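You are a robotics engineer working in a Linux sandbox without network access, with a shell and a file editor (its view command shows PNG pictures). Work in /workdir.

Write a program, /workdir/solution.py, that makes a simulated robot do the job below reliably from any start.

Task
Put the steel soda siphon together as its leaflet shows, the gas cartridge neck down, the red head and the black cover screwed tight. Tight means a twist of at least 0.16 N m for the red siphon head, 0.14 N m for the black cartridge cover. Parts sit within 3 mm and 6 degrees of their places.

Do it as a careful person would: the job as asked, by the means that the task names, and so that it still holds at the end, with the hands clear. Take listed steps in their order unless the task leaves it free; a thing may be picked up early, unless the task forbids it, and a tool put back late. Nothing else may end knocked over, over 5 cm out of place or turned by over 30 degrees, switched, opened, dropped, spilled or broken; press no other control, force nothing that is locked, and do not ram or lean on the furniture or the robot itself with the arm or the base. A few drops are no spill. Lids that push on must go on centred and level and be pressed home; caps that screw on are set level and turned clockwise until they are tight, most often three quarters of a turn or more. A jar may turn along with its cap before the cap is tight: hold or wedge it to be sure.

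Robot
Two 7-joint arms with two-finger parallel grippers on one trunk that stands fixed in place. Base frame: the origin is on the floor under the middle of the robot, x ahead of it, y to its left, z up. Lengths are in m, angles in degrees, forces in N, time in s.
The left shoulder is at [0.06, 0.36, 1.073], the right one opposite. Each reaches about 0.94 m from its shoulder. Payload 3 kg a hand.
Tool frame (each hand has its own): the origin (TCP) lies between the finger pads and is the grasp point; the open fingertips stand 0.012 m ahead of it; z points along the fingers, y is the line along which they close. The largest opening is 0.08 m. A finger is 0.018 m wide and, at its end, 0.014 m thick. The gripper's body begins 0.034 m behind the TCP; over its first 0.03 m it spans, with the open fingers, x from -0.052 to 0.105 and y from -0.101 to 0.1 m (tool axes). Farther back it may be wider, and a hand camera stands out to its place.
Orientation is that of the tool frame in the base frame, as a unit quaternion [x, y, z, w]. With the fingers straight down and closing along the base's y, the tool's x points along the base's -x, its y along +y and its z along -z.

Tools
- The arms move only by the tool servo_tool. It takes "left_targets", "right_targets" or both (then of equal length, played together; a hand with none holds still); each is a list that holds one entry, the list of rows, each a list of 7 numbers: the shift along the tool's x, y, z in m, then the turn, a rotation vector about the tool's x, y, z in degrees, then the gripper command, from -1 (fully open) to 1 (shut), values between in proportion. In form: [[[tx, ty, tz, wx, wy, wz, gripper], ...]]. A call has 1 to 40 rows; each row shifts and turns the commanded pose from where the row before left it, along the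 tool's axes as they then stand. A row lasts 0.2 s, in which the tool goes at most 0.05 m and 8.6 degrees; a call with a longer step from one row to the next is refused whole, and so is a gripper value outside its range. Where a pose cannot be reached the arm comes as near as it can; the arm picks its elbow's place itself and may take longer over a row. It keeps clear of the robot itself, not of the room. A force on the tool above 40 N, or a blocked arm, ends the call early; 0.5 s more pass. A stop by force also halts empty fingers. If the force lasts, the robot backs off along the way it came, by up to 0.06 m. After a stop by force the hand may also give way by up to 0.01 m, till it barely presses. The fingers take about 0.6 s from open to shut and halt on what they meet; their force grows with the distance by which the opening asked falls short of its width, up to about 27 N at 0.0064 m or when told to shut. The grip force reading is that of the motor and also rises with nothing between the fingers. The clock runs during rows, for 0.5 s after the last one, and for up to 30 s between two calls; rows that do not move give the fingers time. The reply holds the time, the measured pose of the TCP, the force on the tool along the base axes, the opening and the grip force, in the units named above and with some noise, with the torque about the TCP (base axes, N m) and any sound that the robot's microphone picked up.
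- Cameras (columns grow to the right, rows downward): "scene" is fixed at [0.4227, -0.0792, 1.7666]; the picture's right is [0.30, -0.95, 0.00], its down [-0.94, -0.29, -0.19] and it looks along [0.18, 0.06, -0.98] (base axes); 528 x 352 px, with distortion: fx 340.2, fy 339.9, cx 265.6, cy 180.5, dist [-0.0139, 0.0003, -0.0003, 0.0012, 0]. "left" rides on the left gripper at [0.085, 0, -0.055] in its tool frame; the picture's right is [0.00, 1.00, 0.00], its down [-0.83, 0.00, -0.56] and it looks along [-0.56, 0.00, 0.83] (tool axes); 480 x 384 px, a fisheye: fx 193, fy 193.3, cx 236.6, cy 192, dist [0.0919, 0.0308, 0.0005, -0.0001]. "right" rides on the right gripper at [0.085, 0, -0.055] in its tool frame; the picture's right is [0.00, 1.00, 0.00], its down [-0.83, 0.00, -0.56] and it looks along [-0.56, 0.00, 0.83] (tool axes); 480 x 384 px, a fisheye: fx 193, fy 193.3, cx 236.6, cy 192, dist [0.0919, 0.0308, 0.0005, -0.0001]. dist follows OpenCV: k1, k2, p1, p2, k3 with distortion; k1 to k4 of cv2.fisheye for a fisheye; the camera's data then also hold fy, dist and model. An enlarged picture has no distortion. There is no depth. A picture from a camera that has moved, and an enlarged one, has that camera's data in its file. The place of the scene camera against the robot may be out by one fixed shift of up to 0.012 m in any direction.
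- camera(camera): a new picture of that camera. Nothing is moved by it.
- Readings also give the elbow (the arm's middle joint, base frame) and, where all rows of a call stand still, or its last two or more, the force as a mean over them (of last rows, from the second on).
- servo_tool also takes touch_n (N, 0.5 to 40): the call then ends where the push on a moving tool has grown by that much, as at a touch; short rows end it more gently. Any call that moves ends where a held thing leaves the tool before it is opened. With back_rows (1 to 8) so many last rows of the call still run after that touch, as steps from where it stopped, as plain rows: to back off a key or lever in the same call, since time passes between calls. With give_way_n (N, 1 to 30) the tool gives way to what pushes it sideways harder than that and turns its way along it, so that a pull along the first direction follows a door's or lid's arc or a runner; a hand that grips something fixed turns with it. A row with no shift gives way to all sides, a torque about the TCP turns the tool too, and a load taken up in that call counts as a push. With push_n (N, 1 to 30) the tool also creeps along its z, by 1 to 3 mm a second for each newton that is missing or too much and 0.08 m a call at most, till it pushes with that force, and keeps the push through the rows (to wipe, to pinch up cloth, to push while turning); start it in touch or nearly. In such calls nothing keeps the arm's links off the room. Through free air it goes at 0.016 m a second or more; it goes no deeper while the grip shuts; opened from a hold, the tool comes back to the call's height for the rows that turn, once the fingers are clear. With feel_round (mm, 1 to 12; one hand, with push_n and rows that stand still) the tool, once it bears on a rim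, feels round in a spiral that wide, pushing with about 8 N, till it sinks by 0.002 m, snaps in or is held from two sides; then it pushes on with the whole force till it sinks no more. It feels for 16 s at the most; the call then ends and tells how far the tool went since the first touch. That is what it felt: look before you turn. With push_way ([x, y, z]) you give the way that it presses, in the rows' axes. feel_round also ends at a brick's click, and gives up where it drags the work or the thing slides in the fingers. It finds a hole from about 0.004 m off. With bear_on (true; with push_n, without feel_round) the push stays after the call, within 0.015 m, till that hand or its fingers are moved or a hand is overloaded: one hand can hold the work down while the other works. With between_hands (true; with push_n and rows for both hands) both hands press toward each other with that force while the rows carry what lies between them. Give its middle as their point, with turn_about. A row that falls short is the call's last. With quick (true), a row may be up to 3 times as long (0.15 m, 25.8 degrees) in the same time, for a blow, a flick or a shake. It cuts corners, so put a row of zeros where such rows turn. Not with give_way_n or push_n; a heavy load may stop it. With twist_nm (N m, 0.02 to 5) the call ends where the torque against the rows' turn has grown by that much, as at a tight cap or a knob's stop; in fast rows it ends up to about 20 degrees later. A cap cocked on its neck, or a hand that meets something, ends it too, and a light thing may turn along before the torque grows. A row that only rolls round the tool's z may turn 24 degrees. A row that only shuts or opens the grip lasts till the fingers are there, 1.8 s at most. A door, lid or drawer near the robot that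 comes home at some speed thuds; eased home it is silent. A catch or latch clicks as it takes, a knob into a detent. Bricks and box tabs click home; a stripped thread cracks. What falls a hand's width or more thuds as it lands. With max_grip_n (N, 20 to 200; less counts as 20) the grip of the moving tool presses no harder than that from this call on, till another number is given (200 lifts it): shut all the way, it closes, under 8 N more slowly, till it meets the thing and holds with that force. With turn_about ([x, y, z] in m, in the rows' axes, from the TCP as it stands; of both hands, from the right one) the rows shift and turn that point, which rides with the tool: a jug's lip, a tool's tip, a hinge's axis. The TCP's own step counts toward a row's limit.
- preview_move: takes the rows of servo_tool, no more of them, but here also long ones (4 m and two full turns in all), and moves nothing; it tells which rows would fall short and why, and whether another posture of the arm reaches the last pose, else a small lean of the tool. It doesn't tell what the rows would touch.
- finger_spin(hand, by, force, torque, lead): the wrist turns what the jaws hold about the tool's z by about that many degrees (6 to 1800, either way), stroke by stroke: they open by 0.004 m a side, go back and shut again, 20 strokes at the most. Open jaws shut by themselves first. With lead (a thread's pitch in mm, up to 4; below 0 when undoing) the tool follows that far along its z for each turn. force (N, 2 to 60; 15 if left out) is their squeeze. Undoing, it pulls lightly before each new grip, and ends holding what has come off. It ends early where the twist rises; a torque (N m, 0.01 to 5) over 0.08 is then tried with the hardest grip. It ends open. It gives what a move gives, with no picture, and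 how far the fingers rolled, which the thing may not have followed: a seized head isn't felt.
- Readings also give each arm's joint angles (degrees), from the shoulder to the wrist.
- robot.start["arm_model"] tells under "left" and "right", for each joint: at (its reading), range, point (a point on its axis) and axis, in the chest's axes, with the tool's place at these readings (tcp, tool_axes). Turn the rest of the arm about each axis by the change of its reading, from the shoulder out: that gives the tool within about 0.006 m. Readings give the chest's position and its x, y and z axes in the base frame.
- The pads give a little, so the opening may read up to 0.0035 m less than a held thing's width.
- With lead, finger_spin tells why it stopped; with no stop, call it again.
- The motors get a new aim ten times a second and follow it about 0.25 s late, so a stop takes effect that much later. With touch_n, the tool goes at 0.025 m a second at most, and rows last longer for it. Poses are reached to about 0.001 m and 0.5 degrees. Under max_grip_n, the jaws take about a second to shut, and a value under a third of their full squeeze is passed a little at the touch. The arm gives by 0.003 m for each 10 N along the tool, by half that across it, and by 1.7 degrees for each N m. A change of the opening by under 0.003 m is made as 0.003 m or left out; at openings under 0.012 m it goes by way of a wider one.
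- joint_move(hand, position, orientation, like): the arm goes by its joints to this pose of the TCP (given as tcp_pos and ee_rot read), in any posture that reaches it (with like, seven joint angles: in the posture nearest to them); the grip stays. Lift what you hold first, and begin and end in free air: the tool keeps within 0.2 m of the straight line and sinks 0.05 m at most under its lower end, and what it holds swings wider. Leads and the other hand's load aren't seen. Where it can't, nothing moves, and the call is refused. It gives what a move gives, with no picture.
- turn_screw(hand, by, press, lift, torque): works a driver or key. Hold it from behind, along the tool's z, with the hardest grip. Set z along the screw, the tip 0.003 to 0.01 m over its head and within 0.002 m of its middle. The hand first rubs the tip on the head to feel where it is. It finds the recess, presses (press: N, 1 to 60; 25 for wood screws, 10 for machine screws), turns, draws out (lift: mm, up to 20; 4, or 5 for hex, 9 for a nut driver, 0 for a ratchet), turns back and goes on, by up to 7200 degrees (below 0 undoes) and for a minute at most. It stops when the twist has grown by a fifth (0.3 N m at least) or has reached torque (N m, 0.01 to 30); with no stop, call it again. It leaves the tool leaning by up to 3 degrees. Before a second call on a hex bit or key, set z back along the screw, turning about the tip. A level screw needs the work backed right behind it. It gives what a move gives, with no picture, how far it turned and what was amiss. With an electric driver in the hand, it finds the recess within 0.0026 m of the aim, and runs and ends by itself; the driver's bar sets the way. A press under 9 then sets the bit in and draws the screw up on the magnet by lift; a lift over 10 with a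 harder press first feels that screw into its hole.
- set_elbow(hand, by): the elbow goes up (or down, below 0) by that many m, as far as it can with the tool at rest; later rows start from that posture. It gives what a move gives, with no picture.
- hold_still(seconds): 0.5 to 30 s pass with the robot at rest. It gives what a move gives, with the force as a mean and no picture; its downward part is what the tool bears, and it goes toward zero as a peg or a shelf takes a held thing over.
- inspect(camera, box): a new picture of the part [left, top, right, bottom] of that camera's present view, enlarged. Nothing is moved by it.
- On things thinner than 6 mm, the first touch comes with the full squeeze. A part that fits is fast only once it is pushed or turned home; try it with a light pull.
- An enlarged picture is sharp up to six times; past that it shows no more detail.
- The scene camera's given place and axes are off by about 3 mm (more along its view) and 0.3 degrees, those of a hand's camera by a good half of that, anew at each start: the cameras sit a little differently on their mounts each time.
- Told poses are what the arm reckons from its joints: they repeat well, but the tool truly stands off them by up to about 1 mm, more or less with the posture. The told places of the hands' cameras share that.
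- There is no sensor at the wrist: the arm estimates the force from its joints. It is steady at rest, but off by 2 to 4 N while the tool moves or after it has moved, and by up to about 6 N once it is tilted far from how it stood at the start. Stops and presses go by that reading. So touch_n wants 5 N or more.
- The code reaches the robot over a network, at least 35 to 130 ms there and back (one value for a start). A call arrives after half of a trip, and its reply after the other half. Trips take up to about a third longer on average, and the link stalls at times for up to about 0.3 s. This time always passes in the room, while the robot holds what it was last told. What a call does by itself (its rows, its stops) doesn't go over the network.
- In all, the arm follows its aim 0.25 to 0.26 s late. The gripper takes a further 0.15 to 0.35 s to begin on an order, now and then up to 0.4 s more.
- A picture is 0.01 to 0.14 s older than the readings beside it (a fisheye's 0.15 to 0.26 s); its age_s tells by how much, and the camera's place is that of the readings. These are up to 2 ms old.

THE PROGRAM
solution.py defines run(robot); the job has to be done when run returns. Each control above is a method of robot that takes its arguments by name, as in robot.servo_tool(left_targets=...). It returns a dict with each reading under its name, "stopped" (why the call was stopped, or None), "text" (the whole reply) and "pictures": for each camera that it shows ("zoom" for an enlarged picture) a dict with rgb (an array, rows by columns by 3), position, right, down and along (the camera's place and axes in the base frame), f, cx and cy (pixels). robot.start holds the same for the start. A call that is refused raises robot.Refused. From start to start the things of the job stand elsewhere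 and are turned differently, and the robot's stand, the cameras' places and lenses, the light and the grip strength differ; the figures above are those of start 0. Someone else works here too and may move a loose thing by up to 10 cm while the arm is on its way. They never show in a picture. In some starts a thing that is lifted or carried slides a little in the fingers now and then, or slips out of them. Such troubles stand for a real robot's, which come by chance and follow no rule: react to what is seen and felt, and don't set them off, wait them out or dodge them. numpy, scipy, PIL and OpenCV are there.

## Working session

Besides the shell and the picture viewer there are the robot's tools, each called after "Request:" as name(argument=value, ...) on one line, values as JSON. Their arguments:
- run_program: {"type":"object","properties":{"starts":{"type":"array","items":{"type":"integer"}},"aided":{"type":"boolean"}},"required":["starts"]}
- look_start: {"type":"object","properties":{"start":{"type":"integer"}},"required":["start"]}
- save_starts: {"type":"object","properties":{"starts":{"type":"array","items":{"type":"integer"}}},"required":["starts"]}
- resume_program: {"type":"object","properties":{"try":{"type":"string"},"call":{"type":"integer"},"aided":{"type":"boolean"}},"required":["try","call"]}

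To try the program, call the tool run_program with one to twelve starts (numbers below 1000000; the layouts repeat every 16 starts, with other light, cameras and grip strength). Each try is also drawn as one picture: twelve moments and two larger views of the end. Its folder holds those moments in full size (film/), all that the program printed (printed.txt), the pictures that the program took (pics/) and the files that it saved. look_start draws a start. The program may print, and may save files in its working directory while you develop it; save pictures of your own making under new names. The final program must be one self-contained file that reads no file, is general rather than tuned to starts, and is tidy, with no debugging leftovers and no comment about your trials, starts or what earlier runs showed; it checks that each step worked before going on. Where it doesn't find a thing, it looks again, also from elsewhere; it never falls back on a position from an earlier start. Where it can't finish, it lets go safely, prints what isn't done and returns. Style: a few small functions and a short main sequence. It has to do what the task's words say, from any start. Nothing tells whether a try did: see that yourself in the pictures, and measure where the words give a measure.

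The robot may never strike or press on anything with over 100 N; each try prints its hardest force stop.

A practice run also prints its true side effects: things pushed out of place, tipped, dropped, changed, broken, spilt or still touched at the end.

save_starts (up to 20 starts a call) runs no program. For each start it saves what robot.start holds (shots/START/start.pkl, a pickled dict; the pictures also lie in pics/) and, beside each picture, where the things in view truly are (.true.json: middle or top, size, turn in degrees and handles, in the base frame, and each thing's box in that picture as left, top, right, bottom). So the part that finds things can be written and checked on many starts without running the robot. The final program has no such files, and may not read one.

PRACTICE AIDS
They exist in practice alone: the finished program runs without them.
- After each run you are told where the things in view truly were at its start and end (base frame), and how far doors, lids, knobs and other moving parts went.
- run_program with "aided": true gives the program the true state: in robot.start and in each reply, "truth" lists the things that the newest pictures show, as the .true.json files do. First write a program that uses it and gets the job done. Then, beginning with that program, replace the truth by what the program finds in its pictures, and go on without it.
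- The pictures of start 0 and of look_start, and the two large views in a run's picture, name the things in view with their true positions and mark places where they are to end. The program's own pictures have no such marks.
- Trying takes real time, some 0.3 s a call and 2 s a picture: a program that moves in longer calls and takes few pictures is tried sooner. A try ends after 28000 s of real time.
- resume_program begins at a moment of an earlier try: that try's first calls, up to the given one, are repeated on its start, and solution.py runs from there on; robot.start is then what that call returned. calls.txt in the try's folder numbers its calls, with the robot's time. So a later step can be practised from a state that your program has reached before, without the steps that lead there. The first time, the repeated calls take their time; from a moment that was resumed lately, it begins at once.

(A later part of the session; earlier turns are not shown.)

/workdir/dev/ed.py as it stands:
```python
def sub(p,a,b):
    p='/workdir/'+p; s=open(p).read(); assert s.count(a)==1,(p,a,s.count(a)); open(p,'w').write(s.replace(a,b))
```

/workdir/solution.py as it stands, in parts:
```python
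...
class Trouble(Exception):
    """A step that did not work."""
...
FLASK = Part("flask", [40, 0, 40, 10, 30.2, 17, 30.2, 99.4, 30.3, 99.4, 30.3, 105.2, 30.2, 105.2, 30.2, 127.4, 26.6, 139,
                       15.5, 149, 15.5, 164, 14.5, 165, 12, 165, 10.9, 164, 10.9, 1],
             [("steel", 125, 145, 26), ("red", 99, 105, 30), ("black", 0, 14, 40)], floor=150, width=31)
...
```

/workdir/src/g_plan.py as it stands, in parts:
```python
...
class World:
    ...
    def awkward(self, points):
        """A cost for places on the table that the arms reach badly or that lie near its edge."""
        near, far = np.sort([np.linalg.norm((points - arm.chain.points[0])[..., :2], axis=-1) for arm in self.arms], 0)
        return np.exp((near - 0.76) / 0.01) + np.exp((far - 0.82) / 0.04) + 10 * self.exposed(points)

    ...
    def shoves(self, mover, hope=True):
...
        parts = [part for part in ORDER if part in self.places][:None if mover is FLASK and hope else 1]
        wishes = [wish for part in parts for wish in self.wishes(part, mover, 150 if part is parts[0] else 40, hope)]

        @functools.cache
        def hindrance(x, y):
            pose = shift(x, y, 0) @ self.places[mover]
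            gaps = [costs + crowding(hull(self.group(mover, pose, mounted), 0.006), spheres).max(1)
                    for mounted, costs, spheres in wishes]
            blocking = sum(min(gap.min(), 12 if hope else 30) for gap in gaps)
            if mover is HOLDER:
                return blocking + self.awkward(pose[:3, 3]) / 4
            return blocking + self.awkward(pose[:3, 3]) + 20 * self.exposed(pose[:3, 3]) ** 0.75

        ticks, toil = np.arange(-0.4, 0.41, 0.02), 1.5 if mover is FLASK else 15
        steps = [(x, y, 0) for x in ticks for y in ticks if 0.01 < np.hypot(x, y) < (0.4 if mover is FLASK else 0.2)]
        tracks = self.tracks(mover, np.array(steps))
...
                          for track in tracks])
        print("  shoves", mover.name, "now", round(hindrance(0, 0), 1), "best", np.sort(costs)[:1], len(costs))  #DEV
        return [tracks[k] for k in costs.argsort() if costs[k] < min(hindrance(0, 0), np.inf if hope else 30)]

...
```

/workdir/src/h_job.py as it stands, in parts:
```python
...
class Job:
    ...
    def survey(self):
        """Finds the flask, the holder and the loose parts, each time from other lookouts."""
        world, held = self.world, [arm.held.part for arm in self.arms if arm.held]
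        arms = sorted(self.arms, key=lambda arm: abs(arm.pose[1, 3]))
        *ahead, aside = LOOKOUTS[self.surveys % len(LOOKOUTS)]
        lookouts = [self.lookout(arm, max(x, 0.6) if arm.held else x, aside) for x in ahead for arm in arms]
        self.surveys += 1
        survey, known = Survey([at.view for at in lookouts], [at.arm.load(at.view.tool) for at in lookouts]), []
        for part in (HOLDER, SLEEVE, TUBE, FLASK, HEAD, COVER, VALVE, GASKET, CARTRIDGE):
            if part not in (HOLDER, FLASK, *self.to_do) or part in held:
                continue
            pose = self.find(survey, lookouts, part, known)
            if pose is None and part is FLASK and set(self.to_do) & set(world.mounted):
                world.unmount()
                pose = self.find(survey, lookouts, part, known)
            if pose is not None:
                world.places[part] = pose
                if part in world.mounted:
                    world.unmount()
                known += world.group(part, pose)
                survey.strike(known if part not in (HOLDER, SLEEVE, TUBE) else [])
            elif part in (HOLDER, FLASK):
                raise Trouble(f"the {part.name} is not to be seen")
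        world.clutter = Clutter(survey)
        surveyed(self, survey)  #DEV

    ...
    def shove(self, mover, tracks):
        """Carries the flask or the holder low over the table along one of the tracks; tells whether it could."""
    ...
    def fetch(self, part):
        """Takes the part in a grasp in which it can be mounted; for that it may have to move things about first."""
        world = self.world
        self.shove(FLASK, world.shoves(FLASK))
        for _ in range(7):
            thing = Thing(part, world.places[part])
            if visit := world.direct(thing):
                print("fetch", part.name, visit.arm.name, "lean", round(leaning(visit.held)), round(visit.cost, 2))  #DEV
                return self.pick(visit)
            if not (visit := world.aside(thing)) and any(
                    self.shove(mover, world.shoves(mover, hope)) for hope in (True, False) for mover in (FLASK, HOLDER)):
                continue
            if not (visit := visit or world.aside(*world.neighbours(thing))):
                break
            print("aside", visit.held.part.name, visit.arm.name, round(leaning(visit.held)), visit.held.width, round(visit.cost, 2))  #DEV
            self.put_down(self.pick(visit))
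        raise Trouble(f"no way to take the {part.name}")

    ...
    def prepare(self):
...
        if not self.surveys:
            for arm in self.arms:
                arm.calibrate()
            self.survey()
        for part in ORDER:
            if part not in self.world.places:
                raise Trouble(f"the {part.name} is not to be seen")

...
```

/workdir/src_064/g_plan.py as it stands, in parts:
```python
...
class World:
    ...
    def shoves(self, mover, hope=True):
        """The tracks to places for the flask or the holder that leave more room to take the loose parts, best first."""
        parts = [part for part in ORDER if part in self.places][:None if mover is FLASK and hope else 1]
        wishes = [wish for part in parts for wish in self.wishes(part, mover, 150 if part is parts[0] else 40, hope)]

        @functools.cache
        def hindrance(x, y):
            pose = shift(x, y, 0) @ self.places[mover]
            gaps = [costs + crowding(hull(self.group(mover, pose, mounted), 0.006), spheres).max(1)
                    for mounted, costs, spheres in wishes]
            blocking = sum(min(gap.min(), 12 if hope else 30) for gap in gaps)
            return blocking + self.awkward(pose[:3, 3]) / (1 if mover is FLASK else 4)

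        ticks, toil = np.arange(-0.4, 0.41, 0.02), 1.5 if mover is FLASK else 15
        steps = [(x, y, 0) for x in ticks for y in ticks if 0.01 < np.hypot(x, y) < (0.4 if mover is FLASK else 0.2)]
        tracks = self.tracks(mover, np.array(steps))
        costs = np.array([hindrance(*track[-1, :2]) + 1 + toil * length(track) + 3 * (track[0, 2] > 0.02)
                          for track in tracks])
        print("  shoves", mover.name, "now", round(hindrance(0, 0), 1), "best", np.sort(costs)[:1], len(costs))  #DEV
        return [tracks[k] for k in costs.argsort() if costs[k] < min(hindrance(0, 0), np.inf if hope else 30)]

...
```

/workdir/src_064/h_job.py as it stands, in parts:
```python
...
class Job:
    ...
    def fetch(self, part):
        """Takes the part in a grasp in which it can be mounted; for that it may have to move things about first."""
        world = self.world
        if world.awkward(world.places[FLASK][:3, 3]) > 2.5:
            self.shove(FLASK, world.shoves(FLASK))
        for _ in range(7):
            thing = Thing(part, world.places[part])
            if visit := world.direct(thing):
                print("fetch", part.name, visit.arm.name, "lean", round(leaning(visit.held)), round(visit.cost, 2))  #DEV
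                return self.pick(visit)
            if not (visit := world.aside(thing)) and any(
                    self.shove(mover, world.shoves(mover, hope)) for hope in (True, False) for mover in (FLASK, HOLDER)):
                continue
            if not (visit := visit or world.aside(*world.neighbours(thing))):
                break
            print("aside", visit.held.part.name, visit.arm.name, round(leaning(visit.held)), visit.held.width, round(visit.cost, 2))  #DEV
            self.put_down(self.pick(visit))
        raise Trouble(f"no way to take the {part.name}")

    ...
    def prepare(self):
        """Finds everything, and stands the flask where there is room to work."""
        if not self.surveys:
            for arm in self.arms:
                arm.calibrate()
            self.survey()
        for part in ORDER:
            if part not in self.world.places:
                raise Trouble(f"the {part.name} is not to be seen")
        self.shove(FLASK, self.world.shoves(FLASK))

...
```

```bash
cd /workdir && python3 - <<'E'
import sys; sys.path.insert(0,'dev')
from ed import sub
sub('src/h_job.py',"""        if world.awkward(world.places[FLASK][:3, 3]) > 2.5:
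            self.shove(FLASK, world.shoves(FLASK))
        for _ in range(7):""","""        self.shove(FLASK, world.shoves(FLASK))
        for _ in range(7):""")
sub('src/h_job.py',"""        \"\"\"Finds everything, and stands the flask where there is room to work.\"\"\"
""","""        \"\"\"Finds everything that the job needs.\"\"\"
""")
sub('src/h_job.py',"""                raise Trouble(f"the {part.name} is not to be seen")
        self.shove(FLASK, self.world.shoves(FLASK))
""","""                raise Trouble(f"the {part.name} is not to be seen")
""")
sub('src/g_plan.py',"""        \"\"\"The tracks to places for the flask or the holder that leave more room to take the loose parts, best first.\"\"\"
""","""        \"\"\"The tracks to places for the flask or the holder with more room to work, clear of the edge; best first.\"\"\"
""")
E
diff -r src src_064; dev/final.sh; awk 'length>125{print FILENAME": "FNR}' solution.py; grep -n "DEV\|checkpoint\|backtrace\|surveyed\|relyaw\|finished" solution.py; sed -n 1,330p solution.py
```

```text
diff -r src/g_plan.py src_064/g_plan.py
285c285
<         """The tracks to places for the flask or the holder with more room to work, clear of the edge; best first."""
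---
>         """The tracks to places for the flask or the holder that leave more room to take the loose parts, best first."""
295,297c295
<             if mover is HOLDER:
<                 return blocking + self.awkward(pose[:3, 3]) / 4
<             return blocking + self.awkward(pose[:3, 3]) + 20 * self.exposed(pose[:3, 3]) ** 0.75
---
>             return blocking + self.awkward(pose[:3, 3]) / (1 if mover is FLASK else 4)
302c300
<         costs = np.array([hindrance(*track[-1, :2]) + 1.5 + toil * length(track) + 3 * (track[0, 2] > 0.02)
---
>         costs = np.array([hindrance(*track[-1, :2]) + 1 + toil * length(track) + 3 * (track[0, 2] > 0.02)
diff -r src/h_job.py src_064/h_job.py
268c268,269
<         self.shove(FLASK, world.shoves(FLASK))
---
>         if world.awkward(world.places[FLASK][:3, 3]) > 2.5:
>             self.shove(FLASK, world.shoves(FLASK))
473c474
<         """Finds everything that the job needs."""
---
>         """Finds everything, and stands the flask where there is room to work."""
480a482
>         self.shove(FLASK, self.world.shoves(FLASK))
1531 solution.py
"""Puts the steel soda siphon together in the order of its leaflet."""
import functools
import itertools
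from collections import namedtuple

import cv2
import numpy as np
from scipy import ndimage
from scipy.spatial.transform import Rotation

X, Y, UP = np.eye(3)
TABLE = 0.74


class Trouble(Exception):
    """A step that did not work."""


# ---------------------------------------------------------------- geometry

def unit(v):
    return v / np.maximum(np.linalg.norm(v, axis=-1, keepdims=True), 1e-12)


def heading(degrees):
    return turn(UP, degrees)[:3, 0]


def angle(a, b):
    return np.degrees(np.arccos(np.clip(unit(a) @ unit(b), -1, 1)))


def length(line):
    return np.linalg.norm(np.diff(line, axis=0), axis=1).sum()


def shift(*xyz):
    pose = np.eye(4)
    pose[:3, 3] = np.ravel(xyz)
    return pose


def turn(axis, degrees):
    pose = np.eye(4)
    pose[:3, :3] = Rotation.from_rotvec(degrees * np.asarray(axis), degrees=True).as_matrix()
    return pose


def spins(step):
    return np.array([turn(UP, degrees) for degrees in range(0, 360, step)])


def frame(origin, z, x=(0.8, 0.5, 0.3)):
    """The pose at origin with this z axis and its x axis as near to x as can be."""
    pose = shift(origin)
    y = unit(np.cross(z, x))
    pose[:3, :3] = np.column_stack([np.cross(y, unit(z)), y, unit(z)])
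    return pose


def apply(pose, points):
    return points @ np.swapaxes(pose[..., :3, :3], -1, -2) + pose[..., None, :3, 3]


inverse = np.linalg.inv
Thing = namedtuple("Thing", "part pose")
Hold = namedtuple("Hold", "part pose width")   # a part's pose in the tool's frame, and what the jaws then span


class Block(namedtuple("Block", "pose half radius", defaults=[0])):
    """A box, widened by radius round its z axis."""

    def distance(self, points):
        local = np.abs((points - self.pose[:3, 3]) @ self.pose[:3, :3]) - self.half
        side = np.hypot(np.maximum(local[..., 0], 0), np.maximum(local[..., 1], 0)) - self.radius
        return np.hypot(np.maximum(side, 0), np.maximum(local[..., 2], 0))

    def corners(self):
        box = np.array(list(itertools.product((1, -1), repeat=3))) * self.half
        return apply(self.pose, np.vstack([box + self.radius * heading(yaw) for yaw in range(0, 360, 30)]))


def rod(low, high, radius):
    return Block(shift(0, 0, (low + high) / 2), (0, 0, (high - low) / 2), radius)


def hull(things, margin=0.0):
    return [Block(pose @ block.pose, block.half, block.radius + margin) for part, pose in things for block in part.hull]


def outline(things):
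    return np.vstack([block.corners() for block in hull(things)])


def lying(pose):
    return bool(abs(pose[2, 2]) < 0.7)


def middle(thing):
    return apply(thing.pose, np.array([[0, 0, thing.part.length / 2]]))[0]


# ---------------------------------------------------------------- the parts

class Part:
    """A round part. Its frame has the origin in the middle of its lower end, z up its axis."""

    def __init__(self, name, profile, marks, seat=0, floor=0, width=0, span=0, play=0, hung=0, drop=0, tight=0.0):
        self.name = name
        self.marks = [(colour, rod(*np.array(sizes) / 1000)) for colour, *sizes in marks]   # its coloured stretches
        self.hung = hung / 1000      # height of its lower end over the table, in the tube holder
        self.seat = seat / 1000      # height of its place over the flask's foot
        self.floor = floor / 1000    # the fingers stay above this height on the part
        self.drop = drop / 1000      # held so, it has to be let go this far over its place
        self.width = width / 1000    # what the jaws then hold
        self.span = span / 1000      # the opening with which the fingertips press on its top
        self.play = play / 1000      # how far over its place it may rest before it is pressed or screwed home
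        self.tight = tight           # the twist that it is screwed on with
        self.profile = np.reshape(profile, (-1, 2)) / 1000   # (radius, height), anticlockwise round the section
        self.radius, self.length = self.profile.max(0)
        walls = [(max(r0, r1), z1) for (r0, z0), (r1, z1) in zip(self.profile, self.profile[1:]) if z1 > z0]
        self.hull = [rod(0, z, r) for r, z in walls if not any(wide >= r and high > z for wide, high in walls)]
        section = cv2.fillPoly(np.zeros((1700, 420), np.uint8), [np.int32(self.profile * 1e4).round() + 5], 1)
        section[:, :7] = section[:, 7:8]
        self.section = cv2.erode(section, np.ones((5, 5), np.uint8)) > 0

    def contains(self, points):
        column = np.clip(np.hypot(points[..., 0], points[..., 1]) * 1e4 + 5.5, 0, 419).astype(int)
        return self.section[np.clip(points[..., 2] * 1e4 + 5.5, 0, 1699).astype(int), column]

    def spheres(self):
        return np.array([[0, 0, z, rod.radius] for rod in self.hull for z in np.linspace(
            0.3 * rod.radius, 2 * rod.half[2] - 0.3 * rod.radius, int(2 * rod.half[2] / rod.radius) + 1)])

    def stances(self):
        """The poses in which it may rest with its middle over a point of the table."""
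        r, z = (self.profile - [0, self.length / 2]).T
        height, tilt = min(((r * heading(t)[0] + z * heading(t)[1]).max(), t) for t in range(-10, 11))
        fallen = shift(0, 0, height) @ turn(Y, 90 + tilt) @ shift(0, 0, -self.length / 2)
        return ([shift(0, 0, z) for z in {0, self.hung}] + [shift(0, 0, self.length) @ turn(Y, 180)] * (self is SLEEVE)
                + [spin @ fallen for spin in spins(6) if self is not FLASK])

    def edges(self, eye, spacing):
        """Points on the rims and outlines that face the eye, and the way each edge runs."""
        runs = np.roll(self.profile, -1, 0) - self.profile
        normals = unit(runs[:, ::-1] * [1, -1])
        far, bearing = np.hypot(*eye[:2]), np.arctan2(eye[1], eye[0])
        found = []
        for (r, z), (dr, dz), normal, before in zip(self.profile, runs, normals, np.roll(normals, 1, 0)):
            a = np.linspace(0, 2 * np.pi, max(int(2 * np.pi * r / spacing), 32 * (r > 0)), endpoint=False)
            front = np.stack([far * np.cos(a - bearing) - r, 0 * a + eye[2] - z], 1) @ np.stack([normal, before], 1) > 0
            a = a[front.any(1) if normal @ before < 0.8 else front[:, 0] != front[:, 1]]
            found.append(np.stack([r * np.cos(a), r * np.sin(a), z + 0 * a, -np.sin(a), np.cos(a), 0 * a], 1))
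            if dz > 0 and abs(graze := (r - normal[1] * (eye[2] - z) / normal[0]) / far) < 1:
                for a in bearing + np.arccos(graze) * np.array([-1, 1]):
                    start, run = np.array([[r], [dr]]) * [np.cos(a), np.sin(a), 0] + np.outer([z, dz], UP)
                    shares = np.linspace(0, 1, 2 * min(round(np.hypot(dr, dz) / spacing), 24) + 1)[1::2]
                    found.append(np.array([[*start + s * run, *unit(run)] for s in shares]).reshape(-1, 6))
        return np.hsplit(np.vstack(found), 2)


FLASK = Part("flask", [40, 0, 40, 10, 30.2, 17, 30.2, 99.4, 30.3, 99.4, 30.3, 105.2, 30.2, 105.2, 30.2, 127.4, 26.6, 139,
                       15.5, 149, 15.5, 164, 14.5, 165, 12, 165, 10.9, 164, 10.9, 1],
             [("steel", 125, 145, 26), ("red", 99, 105, 30), ("black", 0, 14, 40)], floor=150, width=31)
SLEEVE = Part("white sleeve", [7.3, 0, 8.8, 0, 10.4, 4, 10.4, 40, 14.8, 40, 14.8, 48, 8.9, 48, 7.3, 46],
              [("white", 40, 48, 15)], seat=125, floor=41.5, width=29.5, span=17, play=15, hung=100)
TUBE = Part("blue riser tube", [0, 0, 3.5, 0, 3.5, 116, 6.6, 120, 6.6, 125, 14.8, 125, 14.8, 128, 6.5, 128, 6.5, 137.5,
                                5, 139, 0, 139],
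            [("blue", 123, 130, 14), ("blue", 0, 113, 3.4)], seat=48, floor=129.5, width=13, play=15, hung=15)
GASKET = Part("gasket", [8.1, 0, 14.8, 0, 14.8, 8, 8.1, 8, 7, 7, 7, 1],
              [("black", 0, 8, 15)], seat=176, floor=1.5, width=29.5, span=17, play=12)
HEAD = Part("red head", [17.6, 0, 21, 0, 21, 39, 17.4, 42, 12.3, 42, 12.3, 63, 10.9, 64, 10.9, 42, 0, 42, 0, 31,
                         16.2, 31, 16.2, 1.4],
            [("red", 0, 42, 21), ("steel", 44, 64, 12)], seat=153, floor=44.5, width=24.5, span=17, play=11, tight=0.16)
HEAD.hull.append(rod(0, 0.039, 0.05))   # the spout and the lever
VALVE = Part("brass valve", [0, 0, 7.5, 0, 8.9, 1.6, 8.9, 32, 6.9, 32, 4.7, 28, 4.7, 16, 0, 16],
             [("brass", 0, 32, 9)], seat=195, floor=14, drop=9.5, width=18, span=12, play=15)
CARTRIDGE = Part("gas cartridge", [0, 0, 3, 0, 4.1, 1, 4.1, 17, 8.9, 28, 8.9, 57, 3, 66, 0, 66],
                 [("steel", 48, 66, 8)], seat=207.5, floor=38, width=18, play=15.5)
COVER = Part("black cover", [13.8, 0, 16, 0, 16, 68, 15, 73.6, 7.7, 78, 0, 78, 0, 73, 12.6, 73, 12.6, 1.3],
             [("black", 0, 78, 16)], seat=205, floor=48, width=32, play=9, tight=0.14)
CAPPED = [("red", rod(0.153, 0.195, 0.021)), FLASK.marks[-1]]   # the flask's colours once the head is on
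SIDEWAYS = {SLEEVE: [("white", rod(0, 0.048, 0.01))], CARTRIDGE: [("steel", rod(0, 0.066, 0.007))]}   # those when lying
ORDER = [SLEEVE, TUBE, GASKET, HEAD, VALVE, CARTRIDGE, COVER]


class Holder:
    """The wooden stand in which the sleeve and the tube hang."""
    name, length, floor, width = "tube holder", 0.14, 0.126, 0.044
    hull = [Block(shift(0, 0, 0.006), (0.065, 0.04, 0.006)), Block(shift(0, 0, 0.07), (0.056, 0.022, 0.07))]
    marks = [("orange", hull[0]), ("orange", Block(shift(0, 0, 0.138), (0.055, 0.022, 0.002)))]

    def contains(self, points):
        return np.any([block.distance(points) == 0 for block in self.hull], 0)

    def spheres(self):
        return np.array([[x, 0, 0.04, 0.046] for x in (-0.03, 0, 0.03)])

    def stances(self):
        return spins(3)[:60]


HOLDER = Holder()


class Fingers:
    """The sharp edges of the wide open fingers, in the tool's frame."""
    length = 0.02
    LINES = np.array([[9, 49.1, -4.5, 9, 49.1, 7.5], [9, 54.2, -4.5, 9, 54.2, 7.5], [9, 41.5, 9.5, 9, 48, 9.5],
                      [9, 41, -5.4, 9, 47, -5.4], [-9, 41, -5.4, -9, 47, -5.4]]) / 1000

    def contains(self, points):
        return np.zeros(points.shape[:-1], bool)

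    def edges(self, eye, spacing):
        starts, ends = np.hsplit(np.vstack([self.LINES, self.LINES * [1, -1, 1, 1, -1, 1]]), 2)
        return np.linspace(starts, ends, 12).reshape(-1, 3), np.tile(unit(ends - starts), (12, 1))

# ---------------------------------------------------------------- seeing

CAMERA = frame((0.085, 0, -0.055), (-0.562, 0, 0.827), Y)   # in the tool's frame


class View:
    """A picture of a hand's camera, which sits off its told place by offset; the fingers stood gap apart."""

    def __init__(self, picture, offset=(0, 0, 0), gap=None, tool=None):
        self.lens, self.rgb = picture, picture["rgb"].astype(np.float32)
        told = frame(picture["position"], np.array(picture["along"]), picture["right"]) @ inverse(CAMERA)
        self.tool = told if tool is None else tool
        self.pose = self.tool @ shift(offset) @ CAMERA
        self.eye = self.pose[:3, 3]
        self.shade = [] if gap is None else [Block(self.tool @ shift(0, 0, -0.073), (0.023, 0.104, 0.04))] + [
            Block(self.tool @ shift(0, side * (gap / 2 + y), z), half) for side in (1, -1)
            for y, z, half in ((0.007, 0.003, (0.0095, 0.0075, 0.009)), (0.025, -0.02, (0.011, 0.017, 0.015)))]

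    def project(self, points):
        x, y, z = np.moveaxis((points - self.eye) @ self.pose[:3, :3], -1, 0)
        if self.lens.get("model") == "fisheye":
            off = np.hypot(x, y) + 1e-9
            a = np.arctan2(off, z)
            scale = a * np.polyval([*self.lens["dist"][::-1], 1], a * a) / off
        else:
            scale = 1 / np.maximum(z, 1e-6)
        return np.stack([self.lens["cx"] + self.lens["f"] * scale * x,
                         self.lens["cy"] + self.lens.get("fy", self.lens["f"]) * scale * y], -1)

    def blank(self, mask, things):
        for block in hull(things, 0.005):
            cv2.fillConvexPoly(mask, cv2.convexHull(np.int32(self.project(block.corners()).round())), 0)

    def hidden(self, points, things):
        """Which points lie outside the picture, or behind the hand or one of the things."""
        pixels = self.project(points)
        out = ((pixels < 4) | (pixels > np.array(self.rgb.shape[1::-1]) - 5)).any(1)
        rays = self.eye - points
        for thing in things:
            size = 0.02 + 0.55 * thing.part.length
            nearest = np.maximum(np.linalg.norm(points - middle(thing), axis=1, keepdims=True) - size, 0.0005)
            passed = points[:, None] + unit(rays)[:, None] * (nearest + 2 * size * np.linspace(0, 1, 90) ** 2)[..., None]
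            out |= thing.part.contains(apply(inverse(thing.pose), passed)).any(1)
        for block in self.shade:
            start, way = apply(inverse(block.pose), points), rays @ block.pose[:3, :3] + 1e-12
            ends = (np.multiply.outer([-1, 1], block.half)[:, None] - start) / way
            out |= np.maximum(ends.min(0).max(1), 0) < np.minimum(ends.max(0).min(1), 1)
        return out


def sample(image, pixels):
    maps = pixels.astype(np.float32).reshape(len(pixels), -1, 2)
    return cv2.remap(image, maps, None, cv2.INTER_LINEAR).reshape(*pixels.shape[:-1], -1)


def edge_scan(view, thing, solids, pivot, reach):
    """Edge strength across each visible edge of the thing, and how a small move about the pivot shifts that edge."""
    part, pose = thing
    points, runs = part.edges(apply(inverse(pose), view.eye[None])[0], 0.0012)
    points, runs = apply(pose, points), runs @ pose[:3, :3].T
    seen = ~view.hidden(points, solids)
    points, runs = points[seen], runs[seen]
    if not seen.any():
        return np.zeros((0, 2 * SCAN + 1)), np.zeros((0, 6))
    pixels = view.project(points)
    along = unit(view.project(points + 1e-5 * runs) - pixels)
    across = along[:, ::-1] * [1, -1]
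    step = max(0.6, max(reach / SCAN, 0.00007) * view.lens["f"] / np.linalg.norm(points[0] - view.eye))
    image = cv2.GaussianBlur(np.sqrt(view.rgb + 10), None, max(0.9, 0.7 * step))
    grid = (pixels[:, None, None] + across[:, None, None] * step * np.arange(-SCAN - 2, SCAN + 3)[:, None, None]
            + along[:, None, None] * np.linspace(-3, 3, 5)[:, None])
    strips = sample(image, grid).mean(2)
    slope = np.linalg.norm(strips[:, 2:] - strips[:, :-2], axis=2) / min(step, 1.5)
    peaks = (slope[:, 1:-1] >= slope[:, :-2]) & (slope[:, 1:-1] > slope[:, 2:])
    peaks &= ((grid[:, 2:-2, 2] > 3) & (grid[:, 2:-2, 2] < np.array(view.rgb.shape[1::-1]) - 4)).all(-1)
    axes = pivot[:3, :3].T
    moves = [*axes[:, None], *np.cross(axes[:, None], points - pivot[:3, 3])]
    shifts = np.stack([np.sum((view.project(points + 1e-5 * m) - pixels) * across, 1) for m in moves], 1)
    return peaks * slope[:, 1:-1] ** 2 / (slope[:, 1:-1] ** 2 + EDGE ** 2), shifts / (1e-5 * step)


SCAN, EDGE = 36, 0.25


def fit(view, things, pivot, doubt, others=()):
    """Moves things as one about the pivot frame, by about doubt (mm and degrees), till their edges meet the picture's.

    Returns the things and the share of their edges that the picture bears out.
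    """
    doubt = np.array(doubt) * np.repeat([0.001, np.pi / 180], 3)
    moved, rng = np.zeros(6), np.random.default_rng(0)
    offsets = np.arange(-SCAN, SCAN + 1.0)
    reach = 2.5 * doubt[:3].max() + doubt[3:].max() * things[0].part.length
    for narrow, starts in ((1, 150), (0.4, 40), (0.12, 1), (0, 1)):
        scans = [edge_scan(view, thing, [*things, *others], pivot, narrow * reach) for thing in things]
        edges, shifts = (np.vstack(arrays) for arrays in zip(*scans))
        if len(edges) < 25:
            return things, 0.0
        shifts = shifts * doubt
        moves = rng.normal(size=(starts, 6)) * narrow * (np.arange(starts) > 0)[:, None]
        for blur in (5, 3, 2, 1.3)[2 * (starts == 1):]:
            kernel = np.exp(-0.5 * ((offsets[:, None] - offsets) / blur) ** 2)
            mass, moment = edges @ kernel, (edges * offsets) @ kernel
            for _ in range(5):
                at = np.arange(len(edges)), np.clip(moves @ shifts.T + SCAN + 0.5, 0, 2 * SCAN).astype(int)
                weight = np.minimum(mass[at], 1) / (4 * blur ** 2)
                normal = np.einsum("kn,ni,nj->kij", weight, shifts, shifts, optimize=True) + np.eye(6)
                pull = (weight * moment[at] / (mass[at] + 1e-9)) @ shifts - moved
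                moves = np.linalg.solve(normal, pull[..., None])[..., 0]
        support = np.minimum(mass[at], 1).mean(1)
        best = np.argmax(support - 0.004 * np.sum((moves + moved) ** 2, 1))
        moved += moves[best]
```

Request:
run_program(starts=[127,128,129,130,131,132])

```text
start 127: the program ran to its end; ended at 1369 s after 788 calls; force stops 0; side effects: none; picture: runs/065_start127/film.png
truly, at the start (base frame, m): steel siphon flask middle [0.691, 0.061, 0.822], turned -101.0 degrees; white level sleeve middle [0.602, 0.192, 0.864], turned -102.0 degrees; blue riser tube middle [0.657, 0.181, 0.824], turned -102.0 degrees; siphon gasket middle [0.711, -0.13, 0.744], turned -15.0 degrees; brass gas valve middle [0.739, 0.158, 0.756], turned 166.0 degrees; gas cartridge middle [0.843, 0.194, 0.773], turned -86.0 degrees; red siphon head middle [0.545, 0.024, 0.76], turned 72.0 degrees; black cartridge cover middle [0.812, -0.08, 0.756], turned -152.0 degrees; tube holder middle [0.629, 0.186, 0.81], turned -102.0 degrees; empanada middle [0.597, 0.375, 0.759], turned -86.0 degrees; cartridge holder middle [0.655, -0.065, 0.753], turned -90.0 degrees; empanada middle [0.68, 0.375, 0.759], turned -93.0 degrees; baking tray middle [0.675, 0.375, 0.745], turned -90.0 degrees; empanada box left front ear middle [0.546, 0.542, 0.741], turned to -0.0 degrees (shut 90.0, open 0.0); empanada middle [0.763, 0.375, 0.759], turned -88.0 degrees; empanada box inner wall middle [0.675, 0.493, 0.741], turned to 0.0 degrees (shut 90.0, open 0.0)
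truly, at the end (base frame, m): steel siphon flask middle [0.732, 0.073, 0.822], turned -51.0 degrees; brass gas valve middle [0.732, 0.073, 0.951], turned 69.0 degrees; gas cartridge middle [0.733, 0.072, 0.98], turned -169.0 degrees; red siphon head middle [0.735, 0.074, 0.925], turned -162.0 degrees; black cartridge cover middle [0.732, 0.073, 0.984], turned 39.0 degrees; empanada middle [0.597, 0.375, 0.759], turned -86.0 degrees; empanada box left front ear middle [0.546, 0.542, 0.741], turned to -0.0 degrees (shut 90.0, open 0.0)
truly, parts that move: empanada box left front ear turns from 90 (shut) to 0 (open) degrees: -0 at the start, -0 to -0 on the way, -0 at the end; empanada box inner wall turns from 90 (shut) to 0 (open) degrees: 0 at the start, 0 to 0 on the way, 0 at the end; empanada box wall top turns from 90 (shut) to 0 (open) degrees: -0 at the start, -0 to -0 on the way, -0 at the end; empanada box right front ear turns from 90 (shut) to 0 (open) degrees: -0 at the start, -0 to -0 on the way, -0 at the end
Trouble: stopped in row 1 (left hand): the held thing left the tool; the commanded pose is now the measured one
Trouble: the gas cartridge is not where it was
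Trouble: stopped in row 5 (left hand): the held thing left the tool; the commanded pose is now the measured one

start 128: the program ran to its end; ended at 1087 s after 650 calls; force stops 0; side effects: none; picture: runs/065_start128/film.png
truly, at the start (base frame, m): steel siphon flask middle [0.619, -0.069, 0.822], turned 106.0 degrees; white level sleeve middle [0.736, 0.046, 0.864], turned -88.0 degrees; blue riser tube middle [0.792, 0.048, 0.824], turned -88.0 degrees; siphon gasket middle [0.758, -0.229, 0.744], turned 133.0 degrees; brass gas valve middle [0.541, -0.176, 0.756], turned 177.0 degrees; gas cartridge middle [0.618, 0.142, 0.773], turned -106.0 degrees; red siphon head middle [0.788, -0.126, 0.76], turned 85.0 degrees; black cartridge cover middle [0.538, -0.056, 0.756], turned -92.0 degrees; empanada middle [0.597, 0.275, 0.759], turned -86.0 degrees; empanada middle [0.68, 0.275, 0.759], turned -93.0 degrees; cartridge holder middle [0.655, -0.165, 0.753], turned -90.0 degrees; baking tray middle [0.675, 0.275, 0.745], turned -90.0 degrees; empanada middle [0.763, 0.275, 0.759], turned -88.0 degrees; tube holder middle [0.764, 0.047, 0.81], turned -88.0 degrees; empanada box inner wall middle [0.675, 0.393, 0.741], turned to 0.0 degrees (shut 90.0, open 0.0); empanada box wall top middle [0.675, 0.418, 0.741], turned to -0.0 degrees (shut 90.0, open 0.0)
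truly, at the end (base frame, m): steel siphon flask middle [0.662, 0.015, 0.822], turned 6.0 degrees; white level sleeve middle [0.662, 0.015, 0.889], turned 146.0 degrees; blue riser tube middle [0.662, 0.015, 0.857], turned 129.0 degrees; siphon gasket middle [0.663, 0.014, 0.92], turned 50.0 degrees; brass gas valve middle [0.662, 0.014, 0.951], turned 177.0 degrees; gas cartridge middle [0.662, 0.014, 0.98], turned -153.0 degrees; red siphon head middle [0.659, 0.016, 0.925], turned -14.0 degrees; black cartridge cover middle [0.662, 0.015, 0.984], turned 28.0 degrees; empanada box left front ear middle [0.546, 0.442, 0.741], turned to -0.0 degrees (shut 90.0, open 0.0); empanada box left side middle [0.546, 0.543, 0.741], turned to 0.0 degrees (shut 90.0, open 0.0)
truly, parts that move: empanada box inner wall turns from 90 (shut) to 0 (open) degrees: 0 at the start, 0 to 0 on the way, 0 at the end; empanada box wall top turns from 90 (shut) to 0 (open) degrees: -0 at the start, -0 to -0 on the way, -0 at the end; empanada box left front ear turns from 90 (shut) to 0 (open) degrees: -0 at the start, -0 to -0 on the way, -0 at the end; empanada box left side turns from 90 (shut) to 0 (open) degrees: 0 at the start, 0 to 0 on the way, 0 at the end; empanada box front wall turns from 90 (shut) to 0 (open) degrees: -0 at the start, -0 to -0 on the way, -0 at the end
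Trouble: stopped in row 8 (right hand): the held thing left the tool; the commanded pose is now the measured one
Trouble: the red head is not where it was

start 129: the program ran to its end; ended at 1626 s after 964 calls; force stops 0; side effects: none; picture: runs/065_start129/film.png
truly, at the start (base frame, m): steel siphon flask middle [0.741, 0.052, 0.822], turned -168.0 degrees; white level sleeve middle [0.758, 0.164, 0.864], turned -95.0 degrees; blue riser tube middle [0.814, 0.159, 0.824], turned -95.0 degrees; siphon gasket middle [0.743, 0.256, 0.744], turned 14.0 degrees; brass gas valve middle [0.631, -0.097, 0.756], turned 44.0 degrees; gas cartridge middle [0.886, 0.183, 0.773], turned 83.0 degrees; red siphon head middle [0.624, 0.079, 0.772], turned -74.0 degrees; black cartridge cover middle [0.878, 0.05, 0.756], turned 33.0 degrees; cartridge holder middle [0.755, -0.065, 0.753], turned -90.0 degrees; empanada middle [0.697, 0.375, 0.759], turned -86.0 degrees; empanada middle [0.78, 0.375, 0.759], turned -93.0 degrees; empanada box left front ear middle [0.646, 0.542, 0.741], turned to -0.0 degrees (shut 90.0, open 0.0); tube holder middle [0.786, 0.161, 0.81], turned -95.0 degrees; baking tray middle [0.775, 0.375, 0.745], turned -90.0 degrees
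truly, at the end (base frame, m): steel siphon flask middle [0.676, 0.17, 0.822], turned 68.0 degrees; brass gas valve middle [0.676, 0.17, 0.951], turned -4.0 degrees; gas cartridge middle [0.678, 0.171, 0.981], turned -97.0 degrees; red siphon head middle [0.678, 0.168, 0.925], turned 148.0 degrees; black cartridge cover middle [0.676, 0.17, 0.984], turned -110.0 degrees
truly, parts that move: empanada box left front ear turns from 90 (shut) to 0 (open) degrees: -0 at the start, -0 to -0 on the way, -0 at the end; empanada box inner wall turns from 90 (shut) to 0 (open) degrees: 0 at the start, 0 to 0 on the way, 0 at the end; empanada box wall top turns from 90 (shut) to 0 (open) degrees: -0 at the start, -0 to -0 on the way, -0 at the end; empanada box front wall turns from 90 (shut) to 0 (open) degrees: -0 at the start, -0 to -0 on the way, -0 at the end
Trouble: stopped in row 17 (left hand): the held thing left the tool; the commanded pose is now the measured one
Trouble: stopped in row 22 (left hand): the held thing left the tool; the commanded pose is now the measured one
Trouble: stopped in row 9 (left hand): the held thing left the tool; the commanded pose is now the measured one
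Trouble: stopped in row 7 (left hand): the held thing left the tool; the commanded pose is now the measured one
Trouble: the siphon is not where it was
Trouble: the black cover is not where it was

start 130: the program ran to its end; ended at 1049 s after 609 calls; force stops 0; side effects: none; picture: runs/065_start130/film.png
truly, at the start (base frame, m): steel siphon flask middle [0.715, 0.042, 0.822], turned -87.0 degrees; white level sleeve middle [0.747, 0.194, 0.864], turned -105.0 degrees; blue riser tube middle [0.801, 0.179, 0.824], turned -105.0 degrees; siphon gasket middle [0.798, 0.075, 0.744], turned 173.0 degrees; brass gas valve middle [0.603, 0.257, 0.756], turned 75.0 degrees; gas cartridge middle [0.854, 0.07, 0.773], turned 26.0 degrees; red siphon head middle [0.605, 0.128, 0.76], turned -144.0 degrees; black cartridge cover middle [0.803, -0.068, 0.756], turned 179.0 degrees; cartridge holder middle [0.705, -0.065, 0.753], turned -90.0 degrees; empanada middle [0.647, 0.375, 0.759], turned -86.0 degrees; empanada middle [0.73, 0.375, 0.759], turned -93.0 degrees; baking tray middle [0.725, 0.375, 0.745], turned -90.0 degrees; tube holder middle [0.774, 0.187, 0.81], turned -105.0 degrees; empanada box left front ear middle [0.596, 0.542, 0.741], turned to -0.0 degrees (shut 90.0, open 0.0); empanada box inner wall middle [0.725, 0.493, 0.741], turned to 0.0 degrees (shut 90.0, open 0.0); empanada middle [0.813, 0.375, 0.759], turned -88.0 degrees
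truly, at the end (base frame, m): steel siphon flask middle [0.739, 0.074, 0.822], turned -95.0 degrees; white level sleeve middle [0.739, 0.074, 0.889], turned -141.0 degrees; blue riser tube middle [0.739, 0.074, 0.858], turned -137.0 degrees; siphon gasket middle [0.74, 0.074, 0.92], turned 153.0 degrees; brass gas valve middle [0.739, 0.073, 0.951], turned -10.0 degrees; gas cartridge middle [0.739, 0.073, 0.98], turned 8.0 degrees; red siphon head middle [0.741, 0.076, 0.925], turned -127.0 degrees; black cartridge cover middle [0.739, 0.074, 0.984], turned 89.0 degrees; empanada box left front ear middle [0.596, 0.542, 0.741], turned to -0.0 degrees (shut 90.0, open 0.0); empanada middle [0.647, 0.375, 0.759], turned -86.0 degrees
truly, parts that move: empanada box left front ear turns from 90 (shut) to 0 (open) degrees: -0 at the start, -0 to -0 on the way, -0 at the end; empanada box inner wall turns from 90 (shut) to 0 (open) degrees: 0 at the start, 0 to 0 on the way, 0 at the end; empanada box wall top turns from 90 (shut) to 0 (open) degrees: -0 at the start, -0 to -0 on the way, -0 at the end

start 131: the program ran to its end; ended at 1264 s after 862 calls; force stops 0; side effects: ss stand tipped; picture: runs/065_start131/film.png
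truly, at the start (base frame, m): steel siphon flask middle [0.677, 0.096, 0.822], turned 23.0 degrees; white level sleeve middle [0.733, 0.208, 0.864], turned -89.0 degrees; blue riser tube middle [0.789, 0.209, 0.824], turned -89.0 degrees; siphon gasket middle [0.751, -0.095, 0.744], turned -176.0 degrees; brass gas valve middle [0.811, 0.074, 0.756], turned 162.0 degrees; gas cartridge middle [0.783, 0.025, 0.773], turned 71.0 degrees; red siphon head middle [0.547, 0.13, 0.76], turned -171.0 degrees; black cartridge cover middle [0.605, 0.236, 0.756], turned 65.0 degrees; empanada middle [0.597, 0.425, 0.759], turned -86.0 degrees; empanada middle [0.68, 0.425, 0.759], turned -93.0 degrees; baking tray middle [0.675, 0.425, 0.745], turned -90.0 degrees; empanada middle [0.763, 0.425, 0.759], turned -88.0 degrees; tube holder middle [0.761, 0.208, 0.81], turned -89.0 degrees; empanada box inner wall middle [0.675, 0.543, 0.741], turned to 0.0 degrees (shut 90.0, open 0.0); empanada box wall top middle [0.675, 0.568, 0.741], turned to -0.0 degrees (shut 90.0, open 0.0); empanada box left front ear middle [0.546, 0.592, 0.741], turned to -0.0 degrees (shut 90.0, open 0.0)
truly, at the end (base frame, m): steel siphon flask middle [0.746, 0.275, 0.822], turned -23.0 degrees; red siphon head middle [0.748, 0.273, 0.925], turned 136.0 degrees; black cartridge cover middle [0.746, 0.275, 0.985], turned 171.0 degrees; empanada middle [0.597, 0.425, 0.759], turned -86.0 degrees; empanada box left front ear middle [0.546, 0.592, 0.741], turned to -0.0 degrees (shut 90.0, open 0.0)
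truly, parts that move: empanada box inner wall turns from 90 (shut) to 0 (open) degrees: 0 at the start, 0 to 0 on the way, 0 at the end; empanada box wall top turns from 90 (shut) to 0 (open) degrees: -0 at the start, -0 to -0 on the way, -0 at the end; empanada box left front ear turns from 90 (shut) to 0 (open) degrees: -0 at the start, -0 to -0 on the way, -0 at the end; empanada box front wall turns from 90 (shut) to 0 (open) degrees: -0 at the start, -0 to -0 on the way, -0 at the end
Trouble: stopped in row 6 (left hand): the held thing left the tool; the commanded pose is now the measured one
Trouble: the siphon is not where it was
Trouble: the flask is not to be seen
Trouble: the flask is not to be seen
Trouble: the flask is not to be seen
Trouble: the flask is not to be seen
Trouble: the flask is not to be seen
Trouble: the flask is not to be seen
Trouble: the flask is not to be seen
Trouble: the flask is not to be seen
Trouble: the flask is not to be seen
Trouble: the flask is not to be seen
Trouble: the flask is not to be seen
Trouble: the flask is not to be seen
Trouble: the flask is not to be seen
Stopped: the flask is not to be seen
Not done: the black cover is not in its place

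start 132: the program ran to its end; ended at 1074 s after 612 calls; force stops 0; side effects: none; picture: runs/065_start132/film.png
truly, at the start (base frame, m): steel siphon flask middle [0.758, -0.093, 0.822], turned -93.0 degrees; white level sleeve middle [0.69, 0.036, 0.864], turned -61.0 degrees; blue riser tube middle [0.739, 0.062, 0.824], turned -61.0 degrees; siphon gasket middle [0.568, 0.03, 0.744], turned 82.0 degrees; brass gas valve middle [0.872, 0.007, 0.756], turned -16.0 degrees; gas cartridge middle [0.561, -0.055, 0.773], turned 160.0 degrees; red siphon head middle [0.609, -0.143, 0.76], turned -93.0 degrees; black cartridge cover middle [0.797, -0.175, 0.756], turned 177.0 degrees; cartridge holder middle [0.705, -0.215, 0.753], turned -90.0 degrees; empanada middle [0.647, 0.225, 0.759], turned -86.0 degrees; tube holder middle [0.714, 0.049, 0.81], turned -61.0 degrees; empanada middle [0.73, 0.225, 0.759], turned -93.0 degrees; baking tray middle [0.725, 0.225, 0.745], turned -90.0 degrees; empanada box left front ear middle [0.596, 0.392, 0.741], turned to -0.0 degrees (shut 90.0, open 0.0); empanada box inner wall middle [0.725, 0.343, 0.741], turned to 0.0 degrees (shut 90.0, open 0.0); empanada middle [0.813, 0.225, 0.759], turned -88.0 degrees
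truly, at the end (base frame, m): steel siphon flask middle [0.732, -0.061, 0.822], turned -3.0 degrees; white level sleeve middle [0.733, -0.061, 0.889], turned 18.0 degrees; blue riser tube middle [0.733, -0.061, 0.858], turned 10.0 degrees; siphon gasket middle [0.732, -0.061, 0.92], turned 170.0 degrees; brass gas valve middle [0.733, -0.061, 0.951], turned -172.0 degrees; gas cartridge middle [0.733, -0.062, 0.98], turned 81.0 degrees; red siphon head middle [0.734, -0.06, 0.925], turned -142.0 degrees; black cartridge cover middle [0.732, -0.061, 0.984], turned -126.0 degrees; empanada box left front ear middle [0.596, 0.392, 0.741], turned to -0.0 degrees (shut 90.0, open 0.0); empanada box left side middle [0.596, 0.493, 0.741], turned to 0.0 degrees (shut 90.0, open 0.0)
truly, parts that move: empanada box left front ear turns from 90 (shut) to 0 (open) degrees: -0 at the start, -0 to -0 on the way, -0 at the end; empanada box inner wall turns from 90 (shut) to 0 (open) degrees: 0 at the start, 0 to 0 on the way, 0 at the end; empanada box wall top turns from 90 (shut) to 0 (open) degrees: -0 at the start, -0 to -0 on the way, -0 at the end; empanada box front wall turns from 90 (shut) to 0 (open) degrees: -0 at the start, -0 to -0 on the way, -0 at the end; empanada box left side turns from 90 (shut) to 0 (open) degrees: 0 at the start, 0 to 0 on the way, 0 at the end
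```

View /workdir/runs/065_start131/film.png

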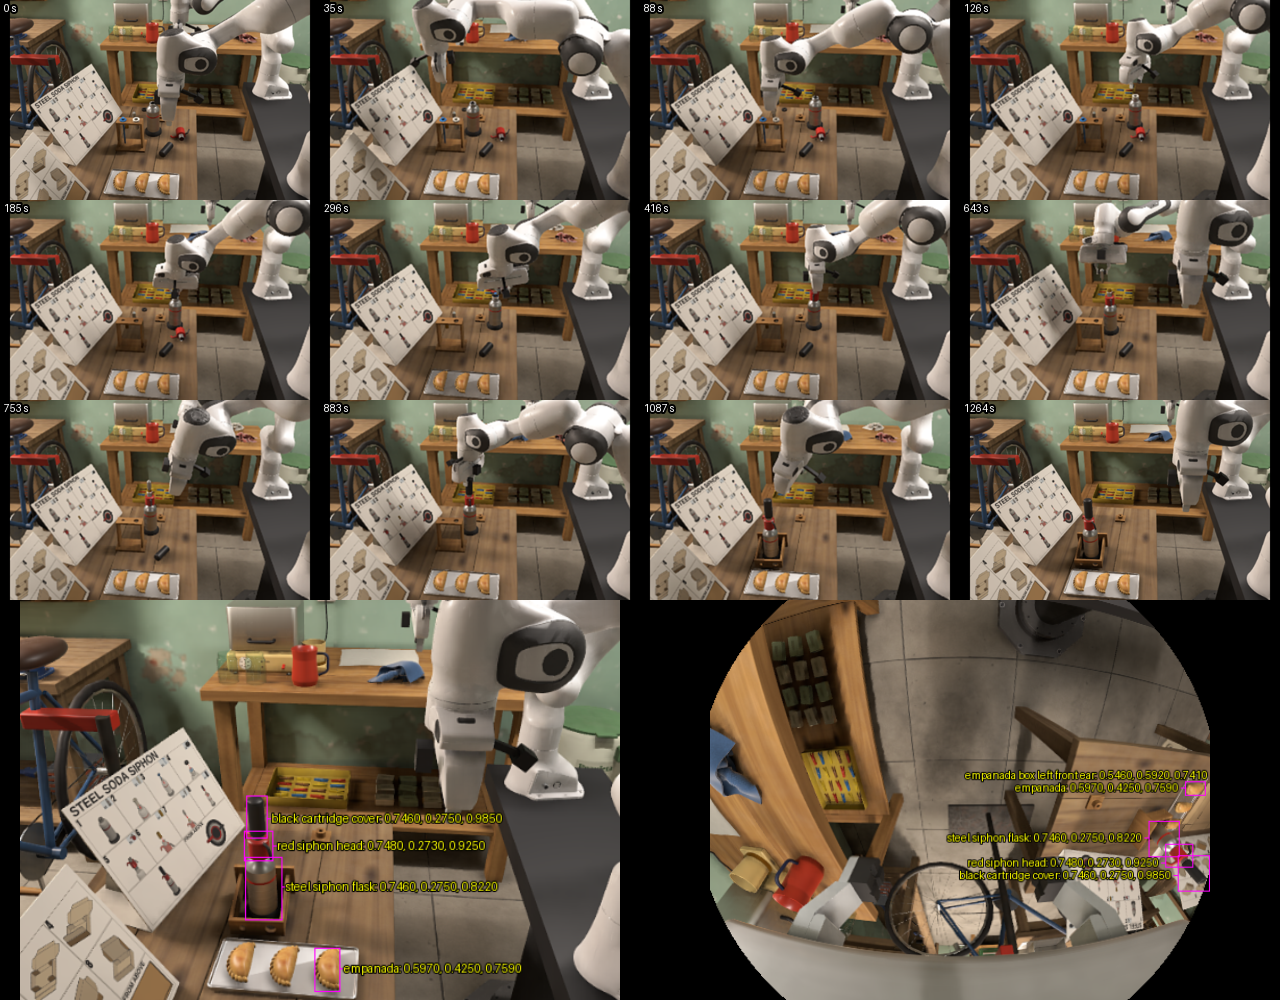

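```bash
cd /workdir && ls runs/065_start131 runs/065_start131/film && ls runs/065_start131/pics | wc -l && head -c 1500 runs/065_start131/calls.txt; grep -n "left the tool" runs/065_start131/calls.txt | cut -c1-300
```

```text
runs/065_start131:
calls.txt
film
film.png
pics
printed.txt
solution.py

runs/065_start131/film:
00_0s.png
01_35s.png
02_88s.png
03_126s.png
04_185s.png
05_296s.png
06_416s.png
07_643s.png
08_753s.png
09_883s.png
10_1087s.png
11_1264s.png
290
1 1.1 s hold_still
2 1.1 s inspect
3 2.2 s hold_still
4 2.3 s inspect
5 3.8 s joint_move
6 4.5 s servo_tool
7 5.6 s hold_still
8 5.6 s camera
9 7.1 s joint_move
10 7.8 s servo_tool
11 8.9 s hold_still
12 8.9 s camera
13 11.0 s joint_move
14 12.9 s joint_move
15 14.9 s joint_move
16 15.7 s servo_tool
17 16.8 s hold_still
18 16.8 s camera
19 18.8 s joint_move
20 20.7 s joint_move
21 22.7 s joint_move
22 23.4 s servo_tool
23 24.5 s hold_still
24 24.6 s camera
25 26.5 s hold_still
26 26.6 s inspect
27 27.6 s hold_still
28 27.7 s inspect
29 29.3 s hold_still
30 29.4 s inspect
31 30.4 s hold_still
32 30.5 s inspect
33 31.7 s hold_still
34 31.8 s inspect
35 32.9 s hold_still
36 32.9 s inspect
37 34.9 s hold_still
38 35.0 s inspect
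39 36.1 s hold_still
40 36.1 s inspect
41 38.9 s joint_move
42 40.9 s joint_move
43 42.9 s joint_move
44 43.9 s hold_still
45 44.0 s inspect
46 45.0 s hold_still
47 45.1 s inspect
48 46.8 s hold_still
49 46.8 s inspect
50 47.9 s hold_still
51 47.9 s inspect
52 49.5 s hold_still
53 49.5 s inspect
54 50.6 s hold_still
55 50.7 s inspect
56 52.1 s hold_still
57 52.2 s inspect
58 53.2 s hold_still
59 53.3 s inspect
60 64.3 s joint_move
61 66.4 s joint_move
62 68.5 s joint_move
63 69.6 s servo_tool
64 70.4 s servo_tool
65 71.5 s hold_still
66 71.5 s inspect
67 74.8 s servo_tool
68 76.5 s servo_tool
69 80.7 s servo_tool
70 82.2 s servo_tool
71 83.3 s servo_tool
72 85.3 s servo_tool
73 88.3 s joint_move
74 89.6 s servo_tool
75 90.3 s servo_tool
76 91.4 s hold_stil
```

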